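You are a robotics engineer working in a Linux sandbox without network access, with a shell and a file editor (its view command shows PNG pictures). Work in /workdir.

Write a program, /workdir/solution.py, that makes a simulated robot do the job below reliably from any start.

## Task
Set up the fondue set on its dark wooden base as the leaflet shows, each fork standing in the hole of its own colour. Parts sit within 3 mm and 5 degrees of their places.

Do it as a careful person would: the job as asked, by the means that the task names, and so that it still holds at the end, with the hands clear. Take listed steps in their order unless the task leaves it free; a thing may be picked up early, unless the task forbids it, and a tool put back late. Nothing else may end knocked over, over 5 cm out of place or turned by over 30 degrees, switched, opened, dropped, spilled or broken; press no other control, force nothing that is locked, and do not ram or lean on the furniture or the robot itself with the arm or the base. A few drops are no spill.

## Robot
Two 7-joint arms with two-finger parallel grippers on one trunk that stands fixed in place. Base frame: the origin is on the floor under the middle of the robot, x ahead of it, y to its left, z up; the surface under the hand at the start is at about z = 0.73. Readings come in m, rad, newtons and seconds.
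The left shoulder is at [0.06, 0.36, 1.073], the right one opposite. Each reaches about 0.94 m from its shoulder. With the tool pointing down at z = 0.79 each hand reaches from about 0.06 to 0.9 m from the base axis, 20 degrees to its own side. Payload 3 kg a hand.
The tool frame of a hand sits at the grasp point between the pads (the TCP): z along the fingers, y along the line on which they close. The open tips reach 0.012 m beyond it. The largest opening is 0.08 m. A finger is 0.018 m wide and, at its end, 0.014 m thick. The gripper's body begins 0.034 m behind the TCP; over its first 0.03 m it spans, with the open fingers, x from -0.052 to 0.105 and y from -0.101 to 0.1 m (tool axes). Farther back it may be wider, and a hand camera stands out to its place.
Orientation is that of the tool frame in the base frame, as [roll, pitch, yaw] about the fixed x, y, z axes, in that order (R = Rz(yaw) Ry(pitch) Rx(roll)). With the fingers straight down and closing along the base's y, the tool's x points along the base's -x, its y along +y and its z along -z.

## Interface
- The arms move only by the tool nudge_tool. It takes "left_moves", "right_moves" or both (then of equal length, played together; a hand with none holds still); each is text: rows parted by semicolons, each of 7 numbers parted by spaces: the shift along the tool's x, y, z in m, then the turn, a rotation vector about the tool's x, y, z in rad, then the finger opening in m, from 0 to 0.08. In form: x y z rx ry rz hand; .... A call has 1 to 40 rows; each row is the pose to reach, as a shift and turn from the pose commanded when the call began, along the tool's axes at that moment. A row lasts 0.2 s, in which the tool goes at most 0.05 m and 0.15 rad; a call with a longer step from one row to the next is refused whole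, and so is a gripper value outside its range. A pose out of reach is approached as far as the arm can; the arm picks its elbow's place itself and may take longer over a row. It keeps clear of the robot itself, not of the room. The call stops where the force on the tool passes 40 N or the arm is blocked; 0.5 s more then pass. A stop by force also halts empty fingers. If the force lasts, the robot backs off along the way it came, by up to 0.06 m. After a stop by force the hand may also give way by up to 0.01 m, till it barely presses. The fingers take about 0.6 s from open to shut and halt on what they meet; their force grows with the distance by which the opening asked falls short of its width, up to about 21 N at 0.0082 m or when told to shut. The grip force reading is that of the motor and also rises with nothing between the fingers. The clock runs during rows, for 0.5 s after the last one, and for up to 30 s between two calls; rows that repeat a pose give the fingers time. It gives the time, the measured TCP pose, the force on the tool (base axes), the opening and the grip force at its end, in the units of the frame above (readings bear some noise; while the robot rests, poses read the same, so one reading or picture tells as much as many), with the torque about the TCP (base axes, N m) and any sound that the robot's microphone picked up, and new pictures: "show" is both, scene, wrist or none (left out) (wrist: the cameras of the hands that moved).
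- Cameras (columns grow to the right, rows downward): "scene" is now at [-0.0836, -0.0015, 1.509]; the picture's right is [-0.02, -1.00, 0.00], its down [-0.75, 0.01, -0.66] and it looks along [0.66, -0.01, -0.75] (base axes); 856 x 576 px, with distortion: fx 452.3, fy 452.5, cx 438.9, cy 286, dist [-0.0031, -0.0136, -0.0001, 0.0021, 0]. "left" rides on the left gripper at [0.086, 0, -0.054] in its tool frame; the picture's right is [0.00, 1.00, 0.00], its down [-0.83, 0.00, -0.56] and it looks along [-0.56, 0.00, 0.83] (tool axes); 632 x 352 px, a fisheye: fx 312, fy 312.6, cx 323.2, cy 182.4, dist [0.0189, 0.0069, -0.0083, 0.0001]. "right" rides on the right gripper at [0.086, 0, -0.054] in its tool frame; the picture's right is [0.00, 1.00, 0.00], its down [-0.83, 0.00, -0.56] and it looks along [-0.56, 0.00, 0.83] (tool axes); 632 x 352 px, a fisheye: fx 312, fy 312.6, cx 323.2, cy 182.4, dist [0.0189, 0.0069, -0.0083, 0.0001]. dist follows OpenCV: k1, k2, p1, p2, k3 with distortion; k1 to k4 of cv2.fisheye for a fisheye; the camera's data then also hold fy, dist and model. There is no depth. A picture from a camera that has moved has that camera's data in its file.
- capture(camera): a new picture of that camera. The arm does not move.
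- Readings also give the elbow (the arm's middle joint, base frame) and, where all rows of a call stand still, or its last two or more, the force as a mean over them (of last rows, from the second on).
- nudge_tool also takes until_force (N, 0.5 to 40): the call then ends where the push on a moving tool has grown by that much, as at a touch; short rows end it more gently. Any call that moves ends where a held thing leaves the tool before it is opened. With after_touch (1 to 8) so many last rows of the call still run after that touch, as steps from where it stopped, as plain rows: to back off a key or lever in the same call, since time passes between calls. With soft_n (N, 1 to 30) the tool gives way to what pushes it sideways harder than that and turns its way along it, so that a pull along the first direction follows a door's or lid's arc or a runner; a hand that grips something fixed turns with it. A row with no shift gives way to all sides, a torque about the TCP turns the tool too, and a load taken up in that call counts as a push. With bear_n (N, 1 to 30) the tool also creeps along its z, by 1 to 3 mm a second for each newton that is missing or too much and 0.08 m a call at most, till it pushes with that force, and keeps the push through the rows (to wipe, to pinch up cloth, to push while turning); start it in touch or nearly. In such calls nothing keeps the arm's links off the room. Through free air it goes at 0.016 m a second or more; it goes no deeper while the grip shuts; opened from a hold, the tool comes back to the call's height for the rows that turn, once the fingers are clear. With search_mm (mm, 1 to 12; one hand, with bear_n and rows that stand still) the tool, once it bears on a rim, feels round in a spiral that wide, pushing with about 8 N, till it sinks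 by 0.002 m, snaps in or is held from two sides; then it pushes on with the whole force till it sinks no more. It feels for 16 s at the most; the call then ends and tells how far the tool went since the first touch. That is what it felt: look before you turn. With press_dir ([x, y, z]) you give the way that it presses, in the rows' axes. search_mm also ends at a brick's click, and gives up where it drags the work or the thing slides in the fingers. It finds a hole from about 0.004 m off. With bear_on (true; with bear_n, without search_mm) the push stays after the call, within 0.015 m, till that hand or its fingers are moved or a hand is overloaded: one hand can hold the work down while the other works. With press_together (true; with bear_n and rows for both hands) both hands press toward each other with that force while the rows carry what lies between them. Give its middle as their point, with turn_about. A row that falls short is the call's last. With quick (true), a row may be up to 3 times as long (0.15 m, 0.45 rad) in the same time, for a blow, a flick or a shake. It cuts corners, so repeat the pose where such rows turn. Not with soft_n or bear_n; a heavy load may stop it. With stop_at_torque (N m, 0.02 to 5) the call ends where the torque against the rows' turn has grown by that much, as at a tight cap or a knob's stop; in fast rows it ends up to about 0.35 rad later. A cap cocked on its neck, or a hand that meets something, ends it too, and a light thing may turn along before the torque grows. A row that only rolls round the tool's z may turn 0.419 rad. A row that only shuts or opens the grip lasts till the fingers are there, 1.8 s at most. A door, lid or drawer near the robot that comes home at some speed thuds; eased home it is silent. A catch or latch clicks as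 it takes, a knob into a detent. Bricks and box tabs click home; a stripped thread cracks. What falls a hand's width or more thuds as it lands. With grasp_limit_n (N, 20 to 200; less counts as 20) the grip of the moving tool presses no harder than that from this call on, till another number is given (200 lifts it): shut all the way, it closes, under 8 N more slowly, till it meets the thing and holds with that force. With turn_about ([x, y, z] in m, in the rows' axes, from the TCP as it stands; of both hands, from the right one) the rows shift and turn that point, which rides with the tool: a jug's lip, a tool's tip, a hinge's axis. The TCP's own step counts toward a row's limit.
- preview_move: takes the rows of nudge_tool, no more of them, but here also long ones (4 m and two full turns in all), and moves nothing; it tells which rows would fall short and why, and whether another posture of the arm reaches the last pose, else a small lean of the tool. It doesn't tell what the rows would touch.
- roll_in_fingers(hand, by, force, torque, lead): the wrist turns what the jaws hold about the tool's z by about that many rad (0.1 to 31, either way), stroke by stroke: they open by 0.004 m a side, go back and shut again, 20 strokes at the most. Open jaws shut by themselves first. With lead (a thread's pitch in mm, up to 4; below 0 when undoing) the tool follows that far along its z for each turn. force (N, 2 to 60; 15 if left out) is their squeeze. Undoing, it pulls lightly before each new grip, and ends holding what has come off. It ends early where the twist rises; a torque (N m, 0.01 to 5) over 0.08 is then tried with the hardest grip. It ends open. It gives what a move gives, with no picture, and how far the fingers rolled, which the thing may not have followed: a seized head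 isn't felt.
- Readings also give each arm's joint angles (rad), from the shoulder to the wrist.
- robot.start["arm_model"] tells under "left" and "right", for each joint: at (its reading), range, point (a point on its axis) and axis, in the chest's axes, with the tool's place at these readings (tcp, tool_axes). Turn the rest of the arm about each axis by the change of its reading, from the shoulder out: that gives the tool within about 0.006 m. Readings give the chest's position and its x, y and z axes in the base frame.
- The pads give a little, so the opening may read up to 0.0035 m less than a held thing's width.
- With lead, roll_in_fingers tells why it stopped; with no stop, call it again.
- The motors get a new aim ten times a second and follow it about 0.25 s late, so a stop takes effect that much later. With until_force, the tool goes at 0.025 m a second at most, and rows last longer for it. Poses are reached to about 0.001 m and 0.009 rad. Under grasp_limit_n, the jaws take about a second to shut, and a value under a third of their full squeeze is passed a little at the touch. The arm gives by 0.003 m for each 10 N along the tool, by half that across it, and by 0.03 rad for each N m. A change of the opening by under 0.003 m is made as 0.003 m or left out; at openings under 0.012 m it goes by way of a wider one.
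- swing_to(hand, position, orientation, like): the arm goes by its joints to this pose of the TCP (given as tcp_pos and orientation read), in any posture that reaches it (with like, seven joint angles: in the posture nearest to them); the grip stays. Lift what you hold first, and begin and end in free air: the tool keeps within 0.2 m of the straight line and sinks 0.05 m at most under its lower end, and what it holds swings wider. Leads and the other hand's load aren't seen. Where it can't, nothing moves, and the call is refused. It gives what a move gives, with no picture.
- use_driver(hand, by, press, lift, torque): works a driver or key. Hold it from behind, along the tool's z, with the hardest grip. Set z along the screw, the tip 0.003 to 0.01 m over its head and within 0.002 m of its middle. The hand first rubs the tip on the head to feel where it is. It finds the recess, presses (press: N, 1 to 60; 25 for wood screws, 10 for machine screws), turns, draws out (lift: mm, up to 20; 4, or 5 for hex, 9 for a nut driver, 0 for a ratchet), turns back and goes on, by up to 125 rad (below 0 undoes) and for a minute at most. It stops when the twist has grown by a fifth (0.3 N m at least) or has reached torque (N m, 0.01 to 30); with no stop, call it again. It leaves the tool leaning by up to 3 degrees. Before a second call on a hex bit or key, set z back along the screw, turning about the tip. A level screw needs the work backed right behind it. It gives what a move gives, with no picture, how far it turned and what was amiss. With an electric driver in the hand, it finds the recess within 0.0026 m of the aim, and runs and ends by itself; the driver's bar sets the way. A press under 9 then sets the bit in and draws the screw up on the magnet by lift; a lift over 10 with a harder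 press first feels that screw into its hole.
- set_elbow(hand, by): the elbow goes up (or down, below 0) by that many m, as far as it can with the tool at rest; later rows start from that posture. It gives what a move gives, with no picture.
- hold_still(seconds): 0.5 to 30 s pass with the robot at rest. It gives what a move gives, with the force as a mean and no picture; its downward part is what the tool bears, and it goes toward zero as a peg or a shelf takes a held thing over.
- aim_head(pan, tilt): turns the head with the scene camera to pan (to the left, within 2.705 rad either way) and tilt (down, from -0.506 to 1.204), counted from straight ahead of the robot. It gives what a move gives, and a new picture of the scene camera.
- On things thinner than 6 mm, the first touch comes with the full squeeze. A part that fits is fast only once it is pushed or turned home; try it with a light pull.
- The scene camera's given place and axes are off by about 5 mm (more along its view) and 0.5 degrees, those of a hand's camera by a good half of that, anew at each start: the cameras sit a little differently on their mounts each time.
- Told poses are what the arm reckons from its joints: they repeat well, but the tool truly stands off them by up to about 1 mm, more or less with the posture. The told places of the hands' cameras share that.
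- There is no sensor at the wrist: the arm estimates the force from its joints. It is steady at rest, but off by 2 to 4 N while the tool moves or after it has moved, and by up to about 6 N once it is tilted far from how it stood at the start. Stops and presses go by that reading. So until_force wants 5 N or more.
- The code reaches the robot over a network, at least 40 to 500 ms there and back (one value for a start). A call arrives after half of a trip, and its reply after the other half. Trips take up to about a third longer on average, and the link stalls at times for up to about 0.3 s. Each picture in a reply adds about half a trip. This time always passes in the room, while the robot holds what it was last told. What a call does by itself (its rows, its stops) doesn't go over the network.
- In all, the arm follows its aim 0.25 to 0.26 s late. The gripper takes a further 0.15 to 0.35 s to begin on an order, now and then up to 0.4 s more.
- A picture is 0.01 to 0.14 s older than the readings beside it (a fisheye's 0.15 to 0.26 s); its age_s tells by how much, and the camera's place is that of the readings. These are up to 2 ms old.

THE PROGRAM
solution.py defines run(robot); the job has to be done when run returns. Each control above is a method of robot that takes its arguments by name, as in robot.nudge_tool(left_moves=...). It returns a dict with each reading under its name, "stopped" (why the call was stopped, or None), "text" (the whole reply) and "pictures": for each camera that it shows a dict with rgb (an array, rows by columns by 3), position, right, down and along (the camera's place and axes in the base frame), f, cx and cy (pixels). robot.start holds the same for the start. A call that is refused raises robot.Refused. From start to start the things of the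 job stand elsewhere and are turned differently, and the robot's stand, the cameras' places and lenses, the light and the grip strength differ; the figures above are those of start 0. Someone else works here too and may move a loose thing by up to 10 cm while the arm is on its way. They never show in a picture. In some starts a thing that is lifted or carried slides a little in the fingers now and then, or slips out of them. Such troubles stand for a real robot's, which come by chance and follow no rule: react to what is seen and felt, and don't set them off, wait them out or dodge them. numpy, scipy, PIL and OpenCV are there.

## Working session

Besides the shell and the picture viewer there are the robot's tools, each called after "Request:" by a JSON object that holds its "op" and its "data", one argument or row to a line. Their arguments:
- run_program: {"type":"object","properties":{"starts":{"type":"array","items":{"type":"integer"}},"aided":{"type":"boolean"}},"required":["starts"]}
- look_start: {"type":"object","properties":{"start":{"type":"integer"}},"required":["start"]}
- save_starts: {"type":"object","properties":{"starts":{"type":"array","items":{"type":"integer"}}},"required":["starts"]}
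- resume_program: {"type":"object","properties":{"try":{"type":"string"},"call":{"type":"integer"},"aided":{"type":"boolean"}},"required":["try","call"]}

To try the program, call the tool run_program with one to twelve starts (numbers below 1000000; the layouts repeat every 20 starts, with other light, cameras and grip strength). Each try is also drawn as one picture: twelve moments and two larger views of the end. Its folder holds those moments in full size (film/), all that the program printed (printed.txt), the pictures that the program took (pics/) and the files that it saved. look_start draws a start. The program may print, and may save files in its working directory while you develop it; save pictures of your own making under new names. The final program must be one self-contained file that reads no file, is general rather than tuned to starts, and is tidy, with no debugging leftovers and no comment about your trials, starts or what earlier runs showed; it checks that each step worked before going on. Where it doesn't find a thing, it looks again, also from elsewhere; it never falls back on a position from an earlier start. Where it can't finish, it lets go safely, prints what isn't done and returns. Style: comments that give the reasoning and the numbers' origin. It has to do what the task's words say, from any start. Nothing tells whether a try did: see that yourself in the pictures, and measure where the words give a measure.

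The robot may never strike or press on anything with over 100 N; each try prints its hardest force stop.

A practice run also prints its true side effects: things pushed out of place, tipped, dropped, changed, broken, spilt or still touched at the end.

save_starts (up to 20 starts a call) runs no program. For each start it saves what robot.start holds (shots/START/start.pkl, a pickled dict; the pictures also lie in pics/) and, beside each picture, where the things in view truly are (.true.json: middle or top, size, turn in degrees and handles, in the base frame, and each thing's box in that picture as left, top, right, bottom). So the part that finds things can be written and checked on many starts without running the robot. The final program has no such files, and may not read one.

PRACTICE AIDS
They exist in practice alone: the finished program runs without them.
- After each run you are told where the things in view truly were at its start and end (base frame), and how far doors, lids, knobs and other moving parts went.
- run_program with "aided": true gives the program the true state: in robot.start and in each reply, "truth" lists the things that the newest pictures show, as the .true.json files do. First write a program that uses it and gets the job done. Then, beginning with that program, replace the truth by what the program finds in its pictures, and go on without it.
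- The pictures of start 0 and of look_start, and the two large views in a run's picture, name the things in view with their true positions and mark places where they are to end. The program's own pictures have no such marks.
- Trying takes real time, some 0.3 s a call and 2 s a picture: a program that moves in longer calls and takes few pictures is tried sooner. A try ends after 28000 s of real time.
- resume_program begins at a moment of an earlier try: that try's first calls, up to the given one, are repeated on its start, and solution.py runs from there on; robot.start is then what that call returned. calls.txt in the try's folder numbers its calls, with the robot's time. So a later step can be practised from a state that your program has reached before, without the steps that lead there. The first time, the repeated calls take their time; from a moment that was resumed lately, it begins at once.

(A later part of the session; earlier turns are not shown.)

```bash
cd /workdir; cat src/40_table.py
```

```text
# ---------------------------------------------------------------------------------------------
# Finding things, and what is known of the table
# ---------------------------------------------------------------------------------------------

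TABLE_LEVEL = 0.73              # as given; the base's fit then tells it more finely
# How far things may stand from where they are expected, as (three shifts, three turns).
BASE_FROM_AFAR = (0.008, 0.008, 0.008, 0.004, 0.004, 0.015)
BASE_FROM_NEAR = (0.002, 0.002, 0.0015, 0.004, 0.004, 0.006)
IN_SOCKET = (0.003, 0.003, 0.001, 0.02, 0.02, 0.03)
ON_END = (0.008, 0.008, 0.001, 0.01, 0.01, 0)
LYING = (0.005, 0.002, 0.008, 0.03, 0.1, 0)     # x across the rod and level, z along it
LOCATED = (0.002, 0.002, 0.002, 0.01, 0.01, 0)
# What one picture leaves open of a rod's pose, with z along the line of sight and x across the rod.
ONE_SIDED = (0.0015, 0.003, 0.015, 0.2, 0.02, 0.02)
HELD_UP = (0.003, 0.003, 0.003, 0.025, 0.025, 0)
# A lost part may be anywhere this near to where it was last known, and stand on a block.
DOUBT = Solid([(0.0, 0.07, BLOCK_TOP, BLOCK_TOP)]).points(FINE)


def slopes(view, places):
    """The picture redrawn on a grid of places, as if all that it shows lay in their plane: for
    each colour, the slope of its logarithm, as a complex number."""
    pixels = view.project(places)
    shade = np.log(view.read(pixels) + 25)
    return (cv2.Sobel(shade, -1, 0, 1) + 1j * cv2.Sobel(shade, -1, 1, 0)) * view.frames(pixels)[..., None]


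def peaks(scores, count):
    """The cells of the highest peaks that stand at least 2 cm apart."""
    cells = np.argwhere((scores >= cv2.dilate(scores, np.ones((17, 17)))) & (scores > 0))
    return [tuple(cell) for cell in cells[np.argsort(-scores[tuple(cells.T)])[:count]]]


def cell_place(cell, z):
    return np.append(HeightMap.ORIGIN + np.multiply(cell, HeightMap.CELL), z)


def roundness(view, circles, places, axis=Z):
    """For each of a grid of places, how well the picture's edges run round it on these circles
    (radius, height along `axis`)."""
    votes = 0
    for radius, z in circles:
        slope = slopes(view, places + z * axis)
        # Squaring a slope doubles its angle, so it counts the same whichever side is lighter.
        edges = np.sum(slope ** 2, -1) / (np.sum(np.abs(slope) ** 2, -1) + 0.5)
        offsets = grid(*[(radius + 0.008, HeightMap.CELL)] * 2) @ [1, 1j]
        band = np.exp(-0.5 * ((np.abs(offsets) - radius) / 0.002) ** 2)
        ring = band / band.sum() * np.exp(2j * np.angle(offsets))
        votes += (cv2.filter2D(edges.real.astype(np.float32), -1, ring.real)
                  + cv2.filter2D(edges.imag.astype(np.float32), -1, ring.imag))
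    return votes


def bars(view, rod, level, where):
    """The places and directions of the clearest bars of a rod's colour and size at this level,
    among the cells `where`."""
    radius, bottom, top = rod.barrel
    pixels = view.project(HeightMap.places(level))
    likeness = rod.likeness(view.read(pixels)).astype(np.float32)
    offsets = grid(*[((top - bottom) / 2, HeightMap.CELL)] * 2) @ [1, 1j]
    angles, scores = np.radians(np.arange(0, 180, 7.5)), []
    for angle in angles:
        local = offsets * np.exp(-1j * angle)
        strips = [np.exp(-0.5 * ((local.imag - side * (radius + 0.007)) / 0.002) ** 2)
                  * (np.abs(local.real) < 0.4 * (top - bottom)) for side in (0, 1, -1)]
        middle, left, right = (cv2.filter2D(likeness, -1, strip / strip.sum()) for strip in strips)
        scores.append(middle - np.maximum(left, right))
    scores = np.array(scores) * view.frames(pixels) * where
    return [(cell_place(cell, level), heading(angles[np.argmax(scores[:, cell[0], cell[1]])]))
            for cell in peaks(scores.max(0) - scores.max() / 4, 12)]


def resting(floor, rod, place, way, eye):
    """The poses, lowest first, in which a rod rests on the floor and looks, from `eye`, as if its
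    barrel were at `place` and it pointed along `way`; straight up stands for a rod on end. One
    picture tells a thin thing's distance and pitch poorly, so each pitch is slid along the line of
    sight as far as it can go. It rests where the end that stops it changes."""
    radius, bottom, top = rod.barrel
    spine = np.arange(0, rod.height, 0.004)
    radii = np.where((spine >= bottom) & (spine < top), radius, 0.002)
    sight, centre = unit(place - eye), rod.surface.mean(0)
    slides = place + np.arange(-0.25, 0.1, 0.0005)[:, None, None] * sight
    slides = slides[np.logical_and.accumulate(floor.gap(slides) > 0)]
    across = unit(np.cross(way, sight))
    level = unit(np.cross(across, Z) * (np.cross(across, Z) @ way))
    axes = [Z] if way is Z else [rot(np.radians(pitch) * across) @ level for pitch in np.arange(-75, 76, 2.5)]
    poses, ends = [], []
    for axis in axes:
        underside = np.outer(spine - rod.barrel_middle[2], axis) - np.outer(radii, Z) * np.hypot(*axis[:2])
        R = upright((0, 0, 0), np.arctan2(axis[1], axis[0]) + np.pi / 2).R @ rot(np.arccos(axis[2]) * X)
        for middle in slides[floor.gap(underside + slides) > 0][-1:]:
            poses.append(Pose(middle[0] - R @ rod.barrel_middle, R))
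            gaps = floor.gap((underside + middle + 0.0005 * sight)[:, None])
            ends.append(spine[np.argmin(gaps)] > centre[2])
    heights = np.array([pose(centre)[2] for pose in poses])
    picks = {i + int(heights[i + 1] < heights[i]) for i in np.flatnonzero(np.diff(ends))}
    return [poses[i] for rank, i in enumerate(np.argsort(heights)) if i in picks or rank == 0][:3]


def fit_rod(view, rod, pose, sigma):
    """Fits a rod that is in no socket, and so may be turned about its barrel's middle."""
    return search([view], rod.outline, Guess(pose, sigma, pose @ Pose(rod.barrel_middle)))


def one_sided(rod, pose, eye):
    """The guess at a rod's pose that is left by one picture, taken from `eye`."""
    sight = unit(pose(rod.barrel_middle) - eye)
    across = unit(np.cross(pose.axis, sight))
    return Guess(pose, ONE_SIDED,
                 Pose(pose(rod.barrel_middle), np.column_stack([across, np.cross(sight, across), sight])))


def triangulate(views, rod, pose):
    """The first view tells the plane through its camera in which a rod lies. Of all shifts and
    turns in that plane, this is the one at which every view shows the barrel's colour best."""
    guess = one_sided(rod, pose, views[0].pose.p)
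    x = grid((0, 1), (0.015, 0.003), (0.1, 0.004), (1.2, 0.04), (0, 1), (0, 1)).reshape(-1, 6)
    spine = guess.relative(np.linspace(*rod.barrel[1:], 12)[:, None] * Z)
    points = guess.frame(carried(spine, x[:, :3], Rotation.from_rotvec(x[:, 3:]).as_matrix()))
    scores = sum(rod.likeness(view.read(view.project(points))).mean(-1) for view in views)
    return guess.at(x[np.argmax(scores)])


def base_guesses(view):
    """Poses at which six round marks lie like the base's paint rings."""
    level = TABLE_LEVEL + BOARD_THICKNESS
    marks = roundness(view, [(PAINT_RADIUS, BLOCK_TOP), (FORK_HOLE_RADIUS, BLOCK_TOP)],
                      HeightMap.places(level))
    marks = cv2.dilate(marks, np.ones((3, 3)))
    yaws, scores = np.radians(np.arange(0, 180, 2)), []
    for yaw in yaws:
        steps = np.round(FORK_HOLES @ rot(yaw * Z).T / HeightMap.CELL).astype(int)[:, :2]
        scores.append(sum(np.roll(marks, -step, (0, 1)) for step in steps))
    scores = np.array(scores)
    return [upright(cell_place(cell, level), yaws[np.argmax(scores[:, cell[0], cell[1]])] + end)
            for cell in peaks(scores.max(0), 3) for end in (0, np.pi)]


def find_base(view):
    """The best fit of base and board anywhere in a picture from afar."""
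    return max((search([view], base_outline, Guess(pose, [0.006, 0.006, 0.006, 0, 0, 0.02]))
                for pose in base_guesses(view)), key=lambda fit: fit.support)


def find_leaflet(view, base):
    """The leaflet stands along the side of the board that bears the racks, facing it."""
    side = BOARD[1][1] + LEAFLET_DEPTH + 0.01
    guesses = [Guess(base @ upright((x, side, -BOARD_THICKNESS), np.pi), [0.04, 0.02, 0, 0, 0, 0.05])
               for x in np.linspace(-0.3, 0.3, 7)]
    return max((search([view], leaflet_outline, guess) for guess in guesses),
               key=lambda fit: fit.support * fit.in_view).pose


def fit_round(view, part, pose, shift, tilt):
    """Fits a round part that stands near `pose`. Its turn is sought all round if the picture
    holds the whole of it; else, where one stray edge could pass for its marks, only nearby."""
    def guess(pose, sigma):
        # The top is what shows best, so a tilt is counted about that.
        return Guess(pose, sigma, pose @ Pose(part.height * Z))

    def evidence(pose):
        found, in_sight = part.marks_found(view, pose)
        return found - 0.5 * in_sight           # up to half of them lie on some edge by chance

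    fit = search([view], lambda eye: part.unhidden(part.edges(eye), eye),
                 guess(pose, [shift, shift, 0.004, tilt, tilt, 0]))
    if part.period:
        whole = view.frames(view.project(fit.pose(part.skin))).mean() > 0.9
        span = part.period / 2 if whole else 0.1
        # Steps of 1 mm at its rim, which is two or three pixels in a close view.
        turned = max((spun(fit.pose, turn) for turn in np.arange(-span, span, 0.001 / part.radius)),
                     key=evidence)
        fit = search([view], part.outline, guess(turned, [0.002, 0.002, 0.002, 0.03, 0.03, 0.04]))
    return fit


class Table:
    """The base's pose, and all else relative to it, so that a better look at the base sets the
    rest right as well."""

    def __init__(self, base, leaflet):
        self.base, self.leaflet = base, base.inv() @ leaflet
        self.parts = []
        self.clutter = np.zeros((0, 3))

    def of(self, kind):
        return [part for part in self.parts if isinstance(part, kind)]

    def standing(self, *but):
        return [part for part in self.parts if part.pose is not None and part not in but]

    def screens(self, but=None):
        """What may hide things from a camera, without the part or the FIXTURES looked at."""
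        return ([(self.base, FIXTURES)] * (but is not FIXTURES) + [(self.base @ self.leaflet, LEAFLET)]
                + [(self.base @ part.pose, part) for part in self.standing(but)])

    def heights(self, *but):
        level = self.base.p[2] - BOARD_THICKNESS
        heights = HeightMap(level, HeightMap(level))
        heights.add(self.base(np.concatenate(
            [FIXTURE_SURFACE, self.leaflet(LEAFLET_SURFACE)]
            + [part.pose(part.surface) for part in self.standing(*but)])))
        heights.clutter.add(self.base(np.concatenate(
            [self.clutter] + [DOUBT + pose.p + part.height * Z
                              for part in self.standing(*but) for pose in part.haunts])))
        return heights

    def beyond_board(self, level):
        """How far each cell of the height map is outside the board."""
        local = self.base.inv()(HeightMap.places(level))[..., :2]
        return np.max(np.maximum(BOARD[0][:2] - local, local - BOARD[1][:2]), -1)

    def note_clutter(self, view):
        """Clear edges round the board that no known thing explains are taken as the rims of
        other things, up to 45 mm high. The wood's grain stays under the threshold."""
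        level = self.base.p[2] - BOARD_THICKNESS
        floor = HeightMap.places(level)
        outside = self.beyond_board(level)
        bare = (outside > 0) & (outside < 0.25)
        bare[bare] = view.behind(self.screens()).sees(floor[bare])
        bare = cv2.erode(bare.astype(np.uint8), np.ones((9, 9))) > 0
        rims = floor[bare & (np.sum(np.abs(slopes(view, floor)) ** 2, -1) > 0.5)]
        sight = view.pose.p - rims
        self.clutter = self.base.inv()(np.concatenate(
            [rims + z * sight / sight[:, 2:] for z in (0.015, 0.03, 0.045)]))

    def is_free(self, part, pose):
        """Whether the middle of a part at this pose would be outside all that is known."""
        middle = pose(part.middle)
        bodies = [(Pose(), (*BLOCKS[1][1][:2], DECK)),
                  (self.leaflet, (LEAFLET_HALF, LEAFLET_DEPTH, LEAFLET_HEIGHT))]
        bodies += [(other.pose @ Pose(other.middle), other.middle + 0.7 * other.radius * (X + Y))
                   for other in self.standing(part) if not other.lost]
        return not any(np.all(np.abs(body.inv()(middle)) < half) for body, half in bodies)

    def vacant(self, part):
        """The poses in which a rod could stand in a socket that no other part takes up."""
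        return [Pose(socket) for socket in part.sockets
                if all(np.linalg.norm(other.pose.p - socket) > 0.01 for other in self.standing(part))]

    def open_places(self, rod):
        """The few poses in which a rod would lie flat on the board with the most room round it."""
        heights, spine = self.heights(rod), np.linspace(0, rod.height, 20)[:, None] * Z
        poses = [self.base @ upright(spot + (0, 0.06, rod.barrel[0]), quarter * np.pi / 2)
                 @ Pose(R=rot(np.pi / 2 * X)) @ Pose(-rod.middle)
                 for spot in grid((0.3, 0.025), (0.05, 0.05), (0, 1)).reshape(-1, 3) for quarter in range(4)]
        poses = [pose for pose in poses if heights.gap(pose(spine), 0.03) > 0]
        return sorted(poses, key=lambda pose: -sum(heights.gap(pose(spine), margin)
                                                   for margin in (0.06, 0.1, 0.14)))[:6]

    def way_out(self, arm, rod):
        """The least shift along the ground that draws a rod, just gripped, from under other parts
        and has room for the hand; none if there is no such shift."""
        heights, roofs, pose = self.heights(), HeightMap(0), arm.pose @ rod.in_hand
        for part in self.of((Ring, Pot, Collar)):
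            roofs.add(self.base(part.pose(part.surface)))
        ways = []
        for end in (1, -1):
            shifts = np.outer(np.arange(0, 0.16, 0.005), end * unit(pose.axis * (1, 1, 0))) + 0.003 * Z
            room = arm.score(heights, arm.pose.p + shifts, np.tile(arm.pose.R, (len(shifts), 1, 1)), arm.width)
            out = roofs.gap(pose(rod.skin) + shifts[:, None], 0.005) > -0.005
            ways += list(shifts[np.logical_and.accumulate(room > 0) & out])
        return min(ways, key=np.linalg.norm, default=0 * Z)

    def measure_rod(self, view, rod, pose):
        # A rod that is in a socket is nearer to its middle than an earlier look can tell.
        socket = rod.socket_at(pose)
        if socket:
            return search([view], rod.outline, Guess(self.base @ socket, IN_SOCKET))
        pose, on_end = self.base @ pose, pose.tilt < UPSET
        if rod.located and not rod.lost:
            return fit_rod(view, rod, pose, LOCATED)
        rests = resting(self.heights(*self.of(Rod)), rod, pose(rod.barrel_middle),
                        Z if on_end else pose.axis, view.pose.p)
        rested = max(rests, key=lambda rest: rest.axis @ pose.axis, default=pose)
        return fit_rod(view, rod, rested, ON_END if on_end else LYING)

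    def locate(self, rod, first, second):
        """Fits a fallen rod to the view in which it was last measured and to one more at once;
        tells whether both bear the fit out."""
        views, pose = [view.behind(self.screens(rod)) for view in (first, second)], self.base @ rod.pose
        fit = max((search(views, rod.outline, one_sided(rod, start, first.pose.p))
                   for start in (pose, triangulate(views, rod, pose))), key=lambda fit: fit.merit)
        self.note(rod, fit)
        rod.located = rod.shows(views[0], fit) and all(
            rate(view, rod.outline, fit.pose).support > 0.45 for view in views)
        rod.lost = not rod.located
        return rod.located

    def measure(self, view, part, pose):
        """The fit of a part near a pose in the base's frame, or None if it isn't seen there."""
        view = view.behind(self.screens(part))
        if isinstance(part, Rod):
            fit = self.measure_rod(view, part, pose)
            # Many things look like a fork's handle, so a lost one must show its steel too.
            needed = 0.4 * (part.lost and not part.socket_at(self.base.inv() @ fit.pose))
        else:
            fit = fit_round(view, part, self.base @ pose, 0.005, 0.1)
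            # The head camera's word on the turn is only a first guess; a hand's must be sure.
            needed = 0.6 if view.arm else 0.0
        if part.period and needed:
            found, in_sight = part.marks_found(view, fit.pose)
            if found < needed * max(in_sight, 16):
                return None
        return fit if part.shows(view, fit) else None

    def note(self, part, fit):
        """Takes a part's pose from a fit, or counts it as lost if there is none."""
        part.located &= not part.lost
        part.lost = fit is None
        if fit:
            part.pose = self.base.inv() @ fit.pose
            part.fallen = isinstance(part, Rod) and not part.socket_at(part.pose)
        part.askew |= part.fallen
        return not part.lost

    def within_sight(self, view, level):
        """The cells at which things are sought: round the board and, for a hand camera, up to 0.5 m
        from it, where a fork's handle is 6 pixels wide."""
        distance = np.linalg.norm(HeightMap.places(level) - view.pose.p, axis=-1)
        return (self.beyond_board(level) < 0.35) & (distance < (0.5 if view.arm else np.inf))

    def round_guesses(self, view, part):
        """Poses in which a part stands on the board or the table and has round edges in the picture."""
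        level = self.base.p[2] + part.stands_at
        scores = roundness(view, part.circles, HeightMap.places(level)) * self.within_sight(view, level)
        return [upright(cell_place(cell, level)) for cell in peaks(scores, 8)]

    def dropped_guesses(self, view, part):
        """The same within 0.1 m of where a part was dropped. There it may have landed on anything,
        and at a tilt, so planes of all heights and slopes are tried."""
        floor, drop, guesses = self.heights(part), self.base(part.missed_at[0].p), []
        window = grid(*[(0.1 + part.radius, HeightMap.CELL)] * 2, (0, 1))[:, :, 0]
        top = floor.heights[floor.cells(drop + window)].max()
        for tilt in np.radians(np.arange(0, 49, 12)):
            levels = np.arange(floor.level, top + 0.008, 0.015) + part.radius * np.sin(tilt) / 2
            for turn in np.linspace(0, 2 * np.pi, int(30 * np.sin(tilt)) + 1, endpoint=False):
                R = rot(tilt * heading(turn))
                for level in levels:
                    places = Pose((*drop[:2], level), R)(window)
                    scores = roundness(view, part.circles, places, R[:, 2])
                    guesses += [(scores[cell], Pose(places[cell], R)) for cell in peaks(scores, 2)]
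        resting = [(score, pose) for score, pose in guesses if abs(floor.gap(pose(part.skin))) < 0.015]
        return [pose for _, pose in sorted(resting, key=lambda guess: -guess[0])[:10]]

    def rod_guesses(self, view, rod):
        """Poses in which a fallen rod, lying or on end, would look like a bar in the picture."""
        level, eye = self.base.p[2] + rod.barrel[0], view.pose.p
        floor, guesses = self.heights(*self.of(Rod)), []
        for place, way in bars(view, rod, level, self.within_sight(view, level)):
            # A leg's ends are alike. A rod that stands on end points away from under the camera.
            on_end = abs(unit(np.cross(way, eye - place))[2]) < 0.15
            for way in [way, -way][:1 + bool(rod.period)] + [Z] * int(on_end):
                guesses += resting(floor, rod, place, way, eye)
        view = view.behind(self.screens(rod))
        return [pose for pose in guesses if view.sees(pose(rod.patch_points)).any()]

    def find(self, view, part, decoys=()):
        """Searches the whole picture for a part, except at the places of things that have already
        passed for it; notes its pose and tells if it is there."""
        if part.pose and not part.fallen:
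            part.missed_at = [part.pose]
        guesses = (self.rod_guesses if isinstance(part, Rod) else self.round_guesses)(view, part)
        poses = [self.base.inv() @ guess for guess in guesses] + self.vacant(part)
        fits = [self.measure(view, part, pose) for pose in [part.pose, *poses]
                if pose and self.is_free(part, pose)]
        twins = [(twin, (self.base @ twin.pose).inv()) for twin in self.standing(part)
                 if type(twin) is type(part) and not twin.lost]

        def is_new(fit):
            # What lies in line with another part of its kind is that part, seen at a wrong depth.
            beyond = 2 * fit.pose(part.patch_points.mean(0)) - view.pose.p
            return (self.is_free(part, self.base.inv() @ fit.pose)
                    and not any(twin.hides(local([beyond]), local(view.pose.p)) for twin, local in twins)
                    and all(np.linalg.norm(fit.pose(part.middle) - decoy) > 0.03 for decoy in decoys))

        fits = [fit for fit in fits if fit and is_new(fit)]
        best = max(fits, key=lambda fit: fit.support * np.sqrt(fit.in_view), default=None)
        return self.note(part, best)
```

```bash
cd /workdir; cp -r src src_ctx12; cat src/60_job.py
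```

```text
# ---------------------------------------------------------------------------------------------
# The job
# ---------------------------------------------------------------------------------------------

PARK = np.array([0.42, 0.62, 1.12])     # beside the head camera's picture, and over everything
PARK_JOINTS = [-0.6, -0.4, 0.0, 2.3, 0.0, 1.0, 0.0]     # facing there, with no roll in the arm
HEAD_AIMS = ((0.0, 0.85), (0.45, 0.85), (-0.45, 0.85), (0.0, 0.6), (0.0, 1.1))      # pan, tilt
# Spots on and round the board, a little closer together than a hand camera sees from 0.3 m.
LOOKOUTS = grid((0.5, 0.25), (0.25, 0.25), (0, 1)).reshape(-1, 3) + (0, 0.1, 0)
ATTEMPTS = 8
LEAST_SCORE = 0.15              # a grip with less of the ample room is worth moving forks for
# How a part may hang off its last known pose, about the TCP, with y along the line on which the
# pads close and z along the part: gripped as it was seen, gripped after a mishap, or after
# sliding down and swinging.
IN_FINGERS = (0.0025, 0.001, 0.0, 0.025, 0.05, 0.03)
ASKEW = (0.005, 0.001, 0.0, 0.025, 0.08, 0.03)
SLID = (0.002, 0.001, 0.003, 0.025, 0.08, 0.03)
SLIDE_ROOM = 0.03               # about the pads' length: the most that a part can slide and stay


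class Job:
    def __init__(self, robot):
        self.robot = robot
        self.arms = [Arm(robot, side) for side in ("left", "right")]
        self.table = None
        self.head_error = Pose()
        self.base_seen_by = None
        self.steps = []

    # Getting about

    def park(self, arm):
        side = -arm.mirror
        goal = Pose(PARK * (1, side, 1), tool_turn(0.6 * side))
        if np.linalg.norm(arm.pose.p - goal.p) > 0.03:
            # Until the table has been seen, all is taken as full up to the parking height.
            heights = self.table.heights() if self.table else HeightMap(PARK[2] - 0.03)
            arm.run(plan_route(arm, heights, goal))
            arm.straighten(PARK_JOINTS)

    def other(self, arm):
        return self.arms[arm is self.arms[0]]

    def travel(self, arm, goal, part=None):
        """Takes a hand, with the part that it holds, to `goal` and gives its view there."""
        self.park(self.other(arm))
        if arm.twisted and not part:
            self.park(arm)
        arm.raise_elbow()
        # The part is given room to slide down on the way.
        load = part and part.in_hand(part.skin) - (SLIDE_ROOM - AMPLE_UNDER_WAY[1]) * arm.pose.R[2]
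        return arm.follow(plan_route(arm, self.table.heights(), goal, load))

    # Looking

    def head_view(self, aim=None):
        for arm in self.arms:
            self.park(arm)
        if aim:
            self.robot.aim_head(pan=aim[0], tilt=aim[1])
            self.robot.hold_still(seconds=0.5)
        view = View(self.robot.capture(camera="scene")["pictures"]["scene"])
        view.pose = view.pose @ self.head_error
        return view

    def hand_view(self, place, distance, arms=None, slant=0.6, facing=0 * Z):
        """A hand camera's view of a place in the base's frame; an upright hand's slant is 0.6."""
        heights, place = self.table.heights(), self.table.base(place)
        return self.travel(*plan_viewpoint(arms or self.arms, heights, place, distance, slant, facing))

    def survey(self):
        """Finds the base and all parts, turning the head if the base doesn't show."""
        for arm in self.arms:
            arm.calibrate()
            self.park(arm)
            arm.calibrate()
        for aim in (None, *HEAD_AIMS):
            view = self.head_view(aim)
            fit = find_base(view)
            if fit.support > 0.52 and self.take_stock(view, fit.pose):
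                return
        raise Trouble("the base was not found")

    def take_stock(self, view, base):
        """Notes what the head camera shows; tells whether a close look confirms the base."""
        table = self.table = Table(base, find_leaflet(view, base))
        # The racks are fixed to the board. Each rod is looked at before it is taken.
        table.parts = [Leg(Pose(slot)) for slot in LEG_SLOTS] + [Fork(Pose(slot)) for slot in FORK_SLOTS]
        for kind in (Crown, Ring, Collar, Pot, Cup):
            table.parts.append(kind())
            table.find(view, table.parts[-1])
        table.note_clutter(view)
        close = self.hand_view(BLOCK_TOP * Z, 0.25).behind(table.screens(FIXTURES))
        fit = search([close], base_marks, Guess(base, BASE_FROM_AFAR))
        if fit.support > 0.5:
            self.head_error = view.pose.inv() @ fit.pose @ base.inv() @ view.pose
            table.base = fit.pose
        return fit.support > 0.5

    def check_board(self):
        """The board lies loose, so a collision may have dragged it, with all that is on it."""
        table, view = self.table, self.head_view()
        fit, bar = find_base(view), rate(view, base_outline, table.base).support + 0.15
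        moved = np.linalg.norm(fit.pose(FORK_HOLES) - table.base(FORK_HOLES), axis=1).max()
        if moved > 0.006 and fit.support > max(bar, 0.4):
            table.leaflet, table.base = fit.pose.inv() @ table.base @ table.leaflet, fit.pose
            table.note_clutter(view)
            self.refit_base(self.hand_view(BLOCK_TOP * Z, 0.3), BASE_FROM_AFAR)

    def refit_base(self, view, sigma=BASE_FROM_NEAR):
        """Sets the base where this view shows it. What is then measured against it in the same
        view is free of the errors of that arm and camera."""
        table = self.table
        guess = Guess(upright(table.base.p, table.base.yaw), sigma)
        fit = search([view.behind(table.screens(FIXTURES))], base_marks, guess)
        if fit.support > 0.5 and fit.in_view > 0.08:
            table.base, self.base_seen_by = fit.pose, view.arm

    def inspect(self, view, part, anywhere=True):
        """Measures a part in a close view, where it should be or else anywhere; tells whether
        it is there."""
        table = self.table
        if part.seat and np.linalg.norm(part.pose.p - part.seat.p) < 0.02:
            self.refit_base(view)
        return table.note(part, table.measure(view, part, part.pose)) or anywhere and table.find(view, part)

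    def confirm(self, part):
        """Takes a close look at a part seen from afar, where one thing can pass for another. One
        picture tells a thin thing's distance poorly, so a lying rod is seen from two sides."""
        def look(arms, other_sight):
            across = unit(np.cross((base @ part.pose).axis, other_sight)) * part.lies
            return self.hand_view(part.pose(spot), 0.25, arms, facing=across)

        base, spot = self.table.base, part.barrel_middle if part.lies else part.middle
        part.lost = True                        # so the hand keeps well above it
        for _ in range(3):
            first = look(self.arms, Z)
            if not (self.inspect(first, part) and part.lies):
                break
            second = look([first.arm], base(part.pose(spot)) - first.pose.p)
            if self.table.locate(part, first, second):
                break
        return not part.lost

    def seek(self, part):
        """Looks for a lost part where it was last, from the head, and then all round there,
        straight down so as to see into the gaps between things."""
        last = part.pose(part.middle) if part.pose else np.mean(BOARD, 0)
        spots = sorted(LOOKOUTS, key=lambda spot: np.linalg.norm(spot - last))
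        looks = [partial(self.hand_view, last, 0.3), self.head_view]
        looks += [partial(self.hand_view, spot, 0.3, slant=0) for spot in (last, *spots)]
        decoys = []
        for look in looks:
            with suppress(Trouble):
                if self.table.find(look(), part, decoys):
                    decoys.append(self.table.base(part.pose(part.middle)))
                    if self.confirm(part):
                        return
        part.tries += ATTEMPTS // 2
        raise Trouble(f"the {part.name} was not found")

    def review(self, parts):
        """Measures again parts that were in their seats, in as few views as will show them."""
        while parts:
            view = self.hand_view(parts[0].pose(parts[0].middle), 0.3)
            parts = [part for part in parts if not self.inspect(view, part, anywhere=False)
                     and part is not parts[0]]

    def assign_forks(self):
        """Gives each fork the hole whose paint is nearest to its handle's hue."""
        table, forks = self.table, self.table.of(Fork)
        view = self.hand_view(FORK_SLOTS.mean(0) + 0.06 * Z, 0.3)
        for fork in forks:
            for distance in (None, 0.2, 0.25):
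                if distance:
                    view = self.hand_view(fork.pose(0.06 * Z), distance)
                fit = table.measure(view, fork, fork.pose)
                if table.note(fork, fit):
                    fork.tint = tint_of(fork.colour_in(view.behind(table.screens(fork)), fit.pose))
                    break
        view = self.hand_view(BLOCK_TOP * Z, 0.25)
        self.refit_base(view)
        paints = []
        for hole in FORK_HOLES:
            ring = ring_points(0.0095, BLOCK_TOP, 24, hole)
            colours = view.behind(table.screens()).colours(table.base(ring))
            if len(colours) < 8:
                colours = self.hand_view(hole, 0.2).colours(table.base(ring))
            paints.append(tint_of(np.median(colours, 0)))
        hues = unit([np.zeros(3) if fork.lost else fork.tint for fork in forks])
        for fork, hole in zip(forks, linear_sum_assignment(hues @ unit(paints).T, maximize=True)[1]):
            fork.seat = Pose(FORK_HOLES[hole] - fork.sink * Z)
            if fork.lost:                       # it will be sought by the colour that is left over
                fork.tint = paints[hole]

    # Handling

    def plan_onward(self, sources, heights):
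        """The transfer of a part toward its seat by one of these sets of grips. A rod may be stood
        in a rack or beside its seat on the way, for another grip to take it on."""
        table, part = self.table, sources[0].part
        stages = [table.base @ pose for pose in table.vacant(part)
                  if pose.p[2] < DECK / 4 or abs(pose.p[0] - part.seat.p[0]) < 0.001]
        return plan_transfer(sources, self.arms, heights, table.base @ part.aim, stages)

    def plan(self, part, without=(), over=None):
        """How to take a part from where it is: as if the parts `without` were not there, or with
        the arm that is `over` it."""
        heights, poses = self.table.heights(part, *without), part.readings(self.table.base @ part.pose)
        arms, at_hand = [over] if over else self.arms, bool(over)
        plans = [self.plan_onward([Grips(arm, heights, part, pose, part.askew, at_hand=at_hand)
                                   for arm in arms for pose in poses], heights)]
        if part.lies:
            # Its turn about its axis doesn't matter to a side grip, so two readings will do.
            meetings = {arm: held_up(arm, part) for arm in arms}
            plans.append(plan_sideways(heights, part, poses[:2], meetings, True, at_hand))
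            # Where it lies too awkwardly to be handed over, it is first laid in the open.
            places = max(plan.score for plan in plans) < LEAST_SCORE and self.table.open_places(part)
            if places:
                targets = dict.fromkeys(arms, places)
                plans.append(plan_sideways(heights, part, poses[:1], targets, False, at_hand))
        return max(plans, key=lambda plan: plan.merit)

    def stand(self, fork, socket):
        """Takes a fork to a socket other than its seat."""
        seat, fork.seat = fork.seat, socket
        try:
            self.assemble([fork])
        finally:
            fork.seat, fork.tries, fork.allowed = seat, 0, AIMED_MISFIT

    def make_room(self, part):
        """Where the tall forks keep the hand from a loose part, stands the nearest ones elsewhere
        for a while. Tells whether it did."""
        table = self.table
        if isinstance(part, Rod) and not part.fallen:
            return False
        forks = sorted((fork for fork in table.of(Fork) if not fork.fallen and not fork.lost),
                       key=lambda fork: np.linalg.norm(fork.pose.p - part.pose.p))[:3]
        count = next((n for n in range(1, len(forks) + 1) if self.plan(part, forks[:n]).score > 0.3), 0)
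        for fork in forks[:count]:
            # Not in its own hole, as that step comes later; and far from the part, yet near by.
            sockets = [pose for pose in table.vacant(fork) if np.linalg.norm(pose.p - part.pose.p) > 0.2
                       and all(np.linalg.norm(pose.p - own.seat.p) > 0.01 for own in (fork, part))]
            if not sockets:
                return False
            part.displaced.append((fork, Pose(fork.socket_at(fork.pose).p)))
            self.stand(fork, max(sockets, key=lambda pose: np.linalg.norm(pose.p - part.pose.p)
                                 - 0.9 * np.linalg.norm(pose.p - fork.pose.p)))
        return count > 0

    def approach(self, part):
        """Brings a hand over a part, where the close view confirms the planned grip."""
        missed_at = None
        for _ in range(6):
            if part.lies and not part.located and not part.lost:
                self.confirm(part)
            if part.lost:
                self.seek(part)
            plan = self.plan(part)
            if plan.score < LEAST_SCORE and self.make_room(part):
                continue
            if plan.score <= 0:
                part.lost = True
                raise Trouble(f"no grip on the {part.name} has room and reach")
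            arm = plan.arm
            if isinstance(part, Collar) and arm is not self.base_seen_by:
                # In the hand it will hide the base, so this arm measures that beforehand.
                self.refit_base(self.hand_view(0.1 * Z, 0.3, [arm]))
            arm.set_opening(plan.opening)
            view = self.travel(arm, plan.way_in[0])
            # Found again just where this view had missed it, it has not moved: the view is at fault.
            if missed_at and np.linalg.norm(missed_at(part.middle) - part.pose(part.middle)) < 0.003:
                return plan
            seen = self.inspect(view, part, anywhere=not part.fallen)
            missed_at = None if seen else part.pose
            # Each look shifts things a little, so a grip at hand need not be the very best.
            if seen and (part.located or not part.lies):
                nearby = self.plan(part, over=arm)
                if nearby.score > 0.8 * min(plan.score, 0.4):
                    return nearby
        raise Trouble(f"the {part.name} is not where it seemed to be")

    def grasp(self, plan):
        """Goes into the planned grip and shuts the fingers. A side grip has little of the pads
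        on the rod, so it feels for the surface under it."""
        arm, part = plan.arm, plan.part
        way = [arm.pose, *plan.way_in, plan.tool.shifted(-0.004 * plan.sideways * Z)]
        arm.set_opening(plan.opening)
        if arm.run(straight(way, 0.004), until_force=8):
            if np.linalg.norm(arm.pose.p - plan.tool.p) > 0.006 * plan.sideways:
                raise Trouble(f"the fingers met something on the way to the {part.name}")
            arm.glide(arm.pose.shifted(0.001 * Z))
        arm.set_opening(0.0)
        if not arm.holds(part):
            raise Trouble(f"the fingers closed on {arm.width * 1000:.1f} mm, not on the {part.name}")
        # Wherever the hand has come to stand, the pads bring the part to their middle.
        aside = arm.pose.R[:, 1] * (arm.pose.R[:, 1] @ (arm.pose.p - plan.tool.p))
        part.pose = None
        part.gripped = part.in_hand = arm.pose.inv() @ plan.source.shifted(aside)

    def lift(self, plan):
        """Lifts a part clear and makes sure that it hangs well."""
        arm, part = plan.arm, plan.part
        start = arm.pose.shifted(self.table.way_out(arm, part) if plan.sideways else 0)
        goal = start.shifted((part.sink + SLIDE_ROOM) * Z)
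        arm.run(straight([arm.pose, start, goal], 0.008) + [goal] * 2, show=True)
        self.see_held(arm, arm.view(), part)
        if np.linalg.norm(part.in_hand.inv().p - part.gripped.inv().p) > 0.008:
            raise Trouble(f"the {part.name} has slid too far in the fingers to be carried")

    def hand_over(self, plan):
        """Holds a rod up for the other hand, which takes it by its top. Gives the transfer by
        which that hand goes on."""
        table, rod, giver, taker = self.table, plan.part, plan.arm, self.other(plan.arm)
        self.see_held(giver, self.travel(giver, plan.target @ rod.in_hand.inv(), rod), rod)
        pose, hand = giver.pose @ rod.in_hand, [(giver.pose, HAND), (giver.pose, fingers(giver.width))]
        surface = np.concatenate([place(solid.points(FINE)) for place, solid in hand])
        for looks in range(4):
            heights = table.heights()
            plan = self.plan_onward([Grips(taker, heights, rod, reading, askew=True).avoid(surface)
                                     for reading in rod.readings(pose)], heights)
            if plan.score <= 0:
                raise Trouble(f"the other hand has no grip on the {rod.name}")
            # From straight above, the camera would see it end on.
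            plan.way_in = [plan.tool.shifted(STAND_OFF * pose.axis), plan.tool]
            if looks > 1 and taker.is_near(plan.way_in[0]):
                break
            taker.set_opening(plan.opening)
            heights.add(np.concatenate([surface, pose(rod.surface)]))
            view = taker.follow(plan_route(taker, heights, plan.way_in[0]))
            fit = fit_rod(view.behind(hand), rod, pose, HELD_UP)
            pose = fit.pose if fit.support > 0.45 else pose
        try:
            self.grasp(plan)
            giver.set_opening(rod.opening)
        finally:
            # One of the two hands has it now; the other opens and draws back along its fingers.
            empty = taker if giver.holds(rod) else giver
            empty.set_opening(rod.opening)
            empty.glide(empty.pose.shifted(-STAND_OFF * empty.pose.axis), 0.01)
        plan.source = plan.target               # there is no way back from here
        return plan

    def see_held(self, arm, view, part, doubt=0.0):
        """Notes where a held part truly hangs. The last pose stands unless another fits better by
        `doubt`; if the picture doesn't tell, every move toward a seat stops at a touch anyway."""
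        if not arm.holds(part):
            raise Trouble(f"the {part.name} slipped out")
        # Each search starts from the grip itself, so that the errors of the looks don't add up.
        pose = arm.pose @ part.gripped
        across = unit(np.cross(arm.pose.R[:, 1], pose.axis))
        frame = Pose(arm.pose.p, np.column_stack([across, np.cross(pose.axis, across), pose.axis]))
        # It can slide till its top is at the finger tips. That is believed only where it fits
        # clearly better, as the camera looks along that way.
        can_tell = part.top_shows and part.gripped.axis[2] < -0.5
        most = (part.height - part.gripped.inv().p[2] + 0.008) * can_tell
        guesses = [(Guess(pose, ASKEW if part.askew else IN_FINGERS, frame), 0.0)] + [
            (Guess(pose.shifted(-slide * Z), SLID, frame), 0.08) for slide in np.arange(0, most, 0.007)]
        bar = rate(view, part.outline, arm.pose @ part.in_hand).merit + doubt
        for guess, handicap in guesses:
            fit = search([view], part.outline, guess)
            if fit.merit - handicap > bar and part.shows(view, fit):
                part.in_hand, bar = arm.pose.inv() @ fit.pose, fit.merit - handicap

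    def line_up(self, arm, part, target):
        """Lowers a held part to 4 mm over its place, steering by pictures that show both. Gives
        the tool pose that takes out the last bit of error."""
        for step in range(5):
            view = arm.view()
            # Close over a hole, its rim can pass for the part's lower end, which has an eighth of
            # a fork's outline; a slide or a swing puts twice as much of it out of place.
            close = self.gap(arm, part, target) < part.sink + SLIDE_ROOM / 2
            self.see_held(arm, view, part, doubt=0.15 * close)
            pose = arm.pose @ part.in_hand
            self.refit_base(view.behind([(pose, part)]))
            wanted = (self.table.base @ target).shifted((part.sink + (0.004 if step else 0.009)) * Z)
            if not part.period:
                wanted.R = swing(pose.axis, wanted.axis) @ pose.R
            # The wrist sticks and then jumps by 0.01 rad, so turns under that only add noise.
            square = np.linalg.norm(rotvec(wanted.R.T @ pose.R)) < (0.01 if step < 2 else 0.02)
            if square:
                wanted.R = pose.R
            miss = (wanted.p - pose.p) * (1, 1, 0)
            if np.linalg.norm(miss) < 0.0015:
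                wanted.p -= 0.3 * miss          # small shifts come out a third too long
            goal = wanted @ part.in_hand.inv()
            if step == 4 or step > 1 and square and np.linalg.norm(miss) < 0.0006:
                return goal
            # Always arriving from above keeps the joints' play on the same side.
            rows = straight([arm.pose, goal.shifted(0.003 * Z), goal], 0.003)
            if arm.run(rows + [goal] * 2, show=True, until_force=8):
                self.back_off(arm, part, target)
        return arm.pose

    def gap(self, arm, part, target):
        """How far a held part is over a pose in the base's frame."""
        return (arm.pose @ part.in_hand).p[2] - self.table.base(target.p)[2]

    def back_off(self, arm, part, target):
        """After a touch on the rim, which tells how much lower the part hangs than it seemed to."""
        level = self.table.base(target.p)[2] + part.sink
        part.gripped, part.in_hand = (pose.shifted((level - arm.pose(pose.p)[2]) * arm.pose.R[2])
                                      for pose in (part.gripped, part.in_hand))
        arm.glide(arm.pose.shifted(SLIDE_ROOM * Z), 0.006, show=True)

    def lower(self, arm, part, target, hover, offset):
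        """Lowers a held part from this far beside `hover` till it bears; tells whether it went in.
        Once its end is 8 mm in, the hand comes over the hole, which sets a swung rod upright."""
        way = [arm.pose] + [hover.shifted(share * offset - depth * Z) for share, depth in (
            (1, 0.0015), (1, 0.012), (0, 0.016), (0, part.sink + 0.012))]
        if not arm.run(straight(way, 0.0015), until_force=6):
            arm.glide(hover.shifted(0.01 * Z), 0.005)
            raise Trouble(f"nothing is there to bear the {part.name}")
        return self.gap(arm, part, target) < part.sink / 2

    def insert(self, arm, part, target):
        """Carries a part to a pose in the base's frame and sets it in there."""
        over = (self.table.base @ target).shifted((part.sink + SLIDE_ROOM) * Z)
        self.travel(arm, over @ part.in_hand.inv(), part)
        # What the camera can't tell well is a swing away from it, of up to 2 degrees. So a part that
        # stays on the rim is tried along the line of sight, in steps that the chamfers will bridge.
        steps = np.arange(0.002, 0.003 + 0.035 * part.grip_height, 0.002)
        for offsets in ([0], [0, *np.outer(steps, (1, -1)).flat]):
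            hover = self.line_up(arm, part, target)
            sight = unit(hover.R @ (part.in_hand.p - CAMERA_MOUNT.p) * (1, 1, 0))
            for offset in offsets:
                if offset:
                    raised = Pose((*arm.pose.p[:2], hover.p[2]), arm.pose.R)
                    arm.run(straight([arm.pose, raised, hover.shifted(offset * sight)], 0.003))
                if self.lower(arm, part, target, hover, offset * sight):
                    arm.glide(arm.pose.shifted(0.001 * Z))      # eases the push before letting go
                    # One that is held askew is set right by the next grip.
                    part.pose = spun(target, part.feel_turn(arm.width))
                    return
            self.back_off(arm, part, target)
        raise Trouble(f"the {part.name} does not go in")

    def put(self, plan, pose):
        """Takes a held part to one end of its transfer; a rod held from the side stays over it."""
        if plan.sideways:
            self.travel(plan.arm, pose.shifted(0.02 * Z) @ plan.part.in_hand.inv(), plan.part)
        else:
            self.insert(plan.arm, plan.part, self.table.base.inv() @ pose)

    def let_go(self, arm, part, places):
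        """Opens, draws back and looks where the part is: at that one of these places that it was
        over, or else under the hand. What still hangs in the fingers is first lowered till it
        bears."""
        base = self.table.base
        try:
            if arm.holds(part) and part.pose is None:
                arm.glide(arm.pose.shifted((base.p[2] - arm.pose.p[2]) * Z), 0.003, until_force=6)
        finally:
            if part.pose is None:
                pose, part.askew = base.inv() @ arm.pose @ part.in_hand, True
                part.pose = next((place for place in places if np.linalg.norm((place.p - pose.p)[:2]) < 0.02),
                                 upright(pose.p * (1, 1, 0), pose.yaw))
            part.lost = True
            arm.set_opening(part.opening)
            arm.glide(arm.pose.shifted(STAND_OFF * Z), 0.01, show=True)
        self.inspect(arm.view(), part)

    def carry(self, part):
        """One try at taking a part to its seat; a part that won't go there is put back."""
        plan = self.approach(part)
        if part.misfit < part.allowed:
            return
        base = self.table.base
        places = [base.inv() @ plan.source]
        try:
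            self.grasp(plan)
            self.lift(plan)
            if plan.to_hand_over:
                plan = self.hand_over(plan)
                self.lift(plan)
            places.append(base.inv() @ plan.target)
            self.put(plan, plan.target)
        except Trouble:
            if part.pose is None and plan.arm.holds(part):
                self.put(plan, plan.source)
            raise
        finally:
            self.let_go(plan.arm, part, places)

    # The leaflet's steps

    def lay_out_steps(self):
        """Gives each part its seat, and lists them in the leaflet's order."""
        table = self.table
        (cup,), (crown,), (ring,), (pot,), (collar,) = map(table.of, (Cup, Crown, Ring, Pot, Collar))
        legs = table.of(Leg)
        for part, z in ((cup, 0.0097), (crown, 0.0395), (ring, 0.0894), (pot, 0.0930), (collar, 0.1645)):
            part.seat = Pose(z * Z)
        for leg, hole in zip(legs, LEG_HOLES[::-1]):
            leg.seat = Pose(hole - leg.sink * Z)
        crown.rests_on, ring.rests_on, pot.rests_on, collar.rests_on = [cup], legs, [ring], [pot]
        self.assign_forks()
        # Block by block; in each the far hole first, as a nearer fork would hide it from the hand.
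        forks = sorted(table.of(Fork), key=lambda fork: (fork.seat.p[0], -table.base(fork.seat.p * Y)[0]))
        self.steps = [cup, crown, *legs, ring, pot, collar, *forks]

    def take_care(self, part):
        """A mishap may have moved the board, what the part rests on, or one of its kind."""
        self.check_board()
        twins = [twin for twin in self.table.of(type(part)) if twin.misfit < twin.allowed]
        self.review(part.rests_on or [twin for twin in twins if twin is not part])

    def assemble(self, steps):
        """Works on the first of these parts that is not in its seat until there is none."""
        while True:
            part = next((part for part in steps if part.misfit > part.allowed), None)
            if part is None:
                return
            if part.tries >= ATTEMPTS:
                raise Trouble(f"the {part.name} did not get to its place")
            part.tries += 1
            try:
                self.carry(part)
            except Trouble as trouble:
                print(f"{part.name}: {trouble}")
                with suppress(Trouble):
                    self.take_care(part)
            # A third of the tolerance is kept in hand, until a part has passed or had three tries.
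            if part.misfit < part.allowed or part.tries >= 3:
                part.allowed = 1.0
            while part.displaced and part.misfit < part.allowed:
                self.stand(*part.displaced.pop())

    def work(self):
        self.survey()
        loose = [part for part in self.table.parts if not isinstance(part, Rod)]
        for part in loose:
            if not part.lost:
                self.confirm(part)
        for part in loose:
            if part.lost:
                self.seek(part)
        self.lay_out_steps()
        self.assemble(self.steps)
        # A last look at what stands in the open, and at putting right what has moved since.
        self.review(self.table.of((Collar, Fork)))
        self.assemble(self.steps)


def run(robot):
    job = Job(robot)
    try:
        job.work()
    except Trouble as trouble:
        left = [part.name for part in job.steps if part.misfit > 1] or ["all parts"]
        print(f"Not done: {trouble}. Not in place: {', '.join(left)}.")
    for arm in job.arms:
        try:
            job.park(arm)
        except Trouble as trouble:
            print(f"The {arm.side} arm did not get clear: {trouble}")
```

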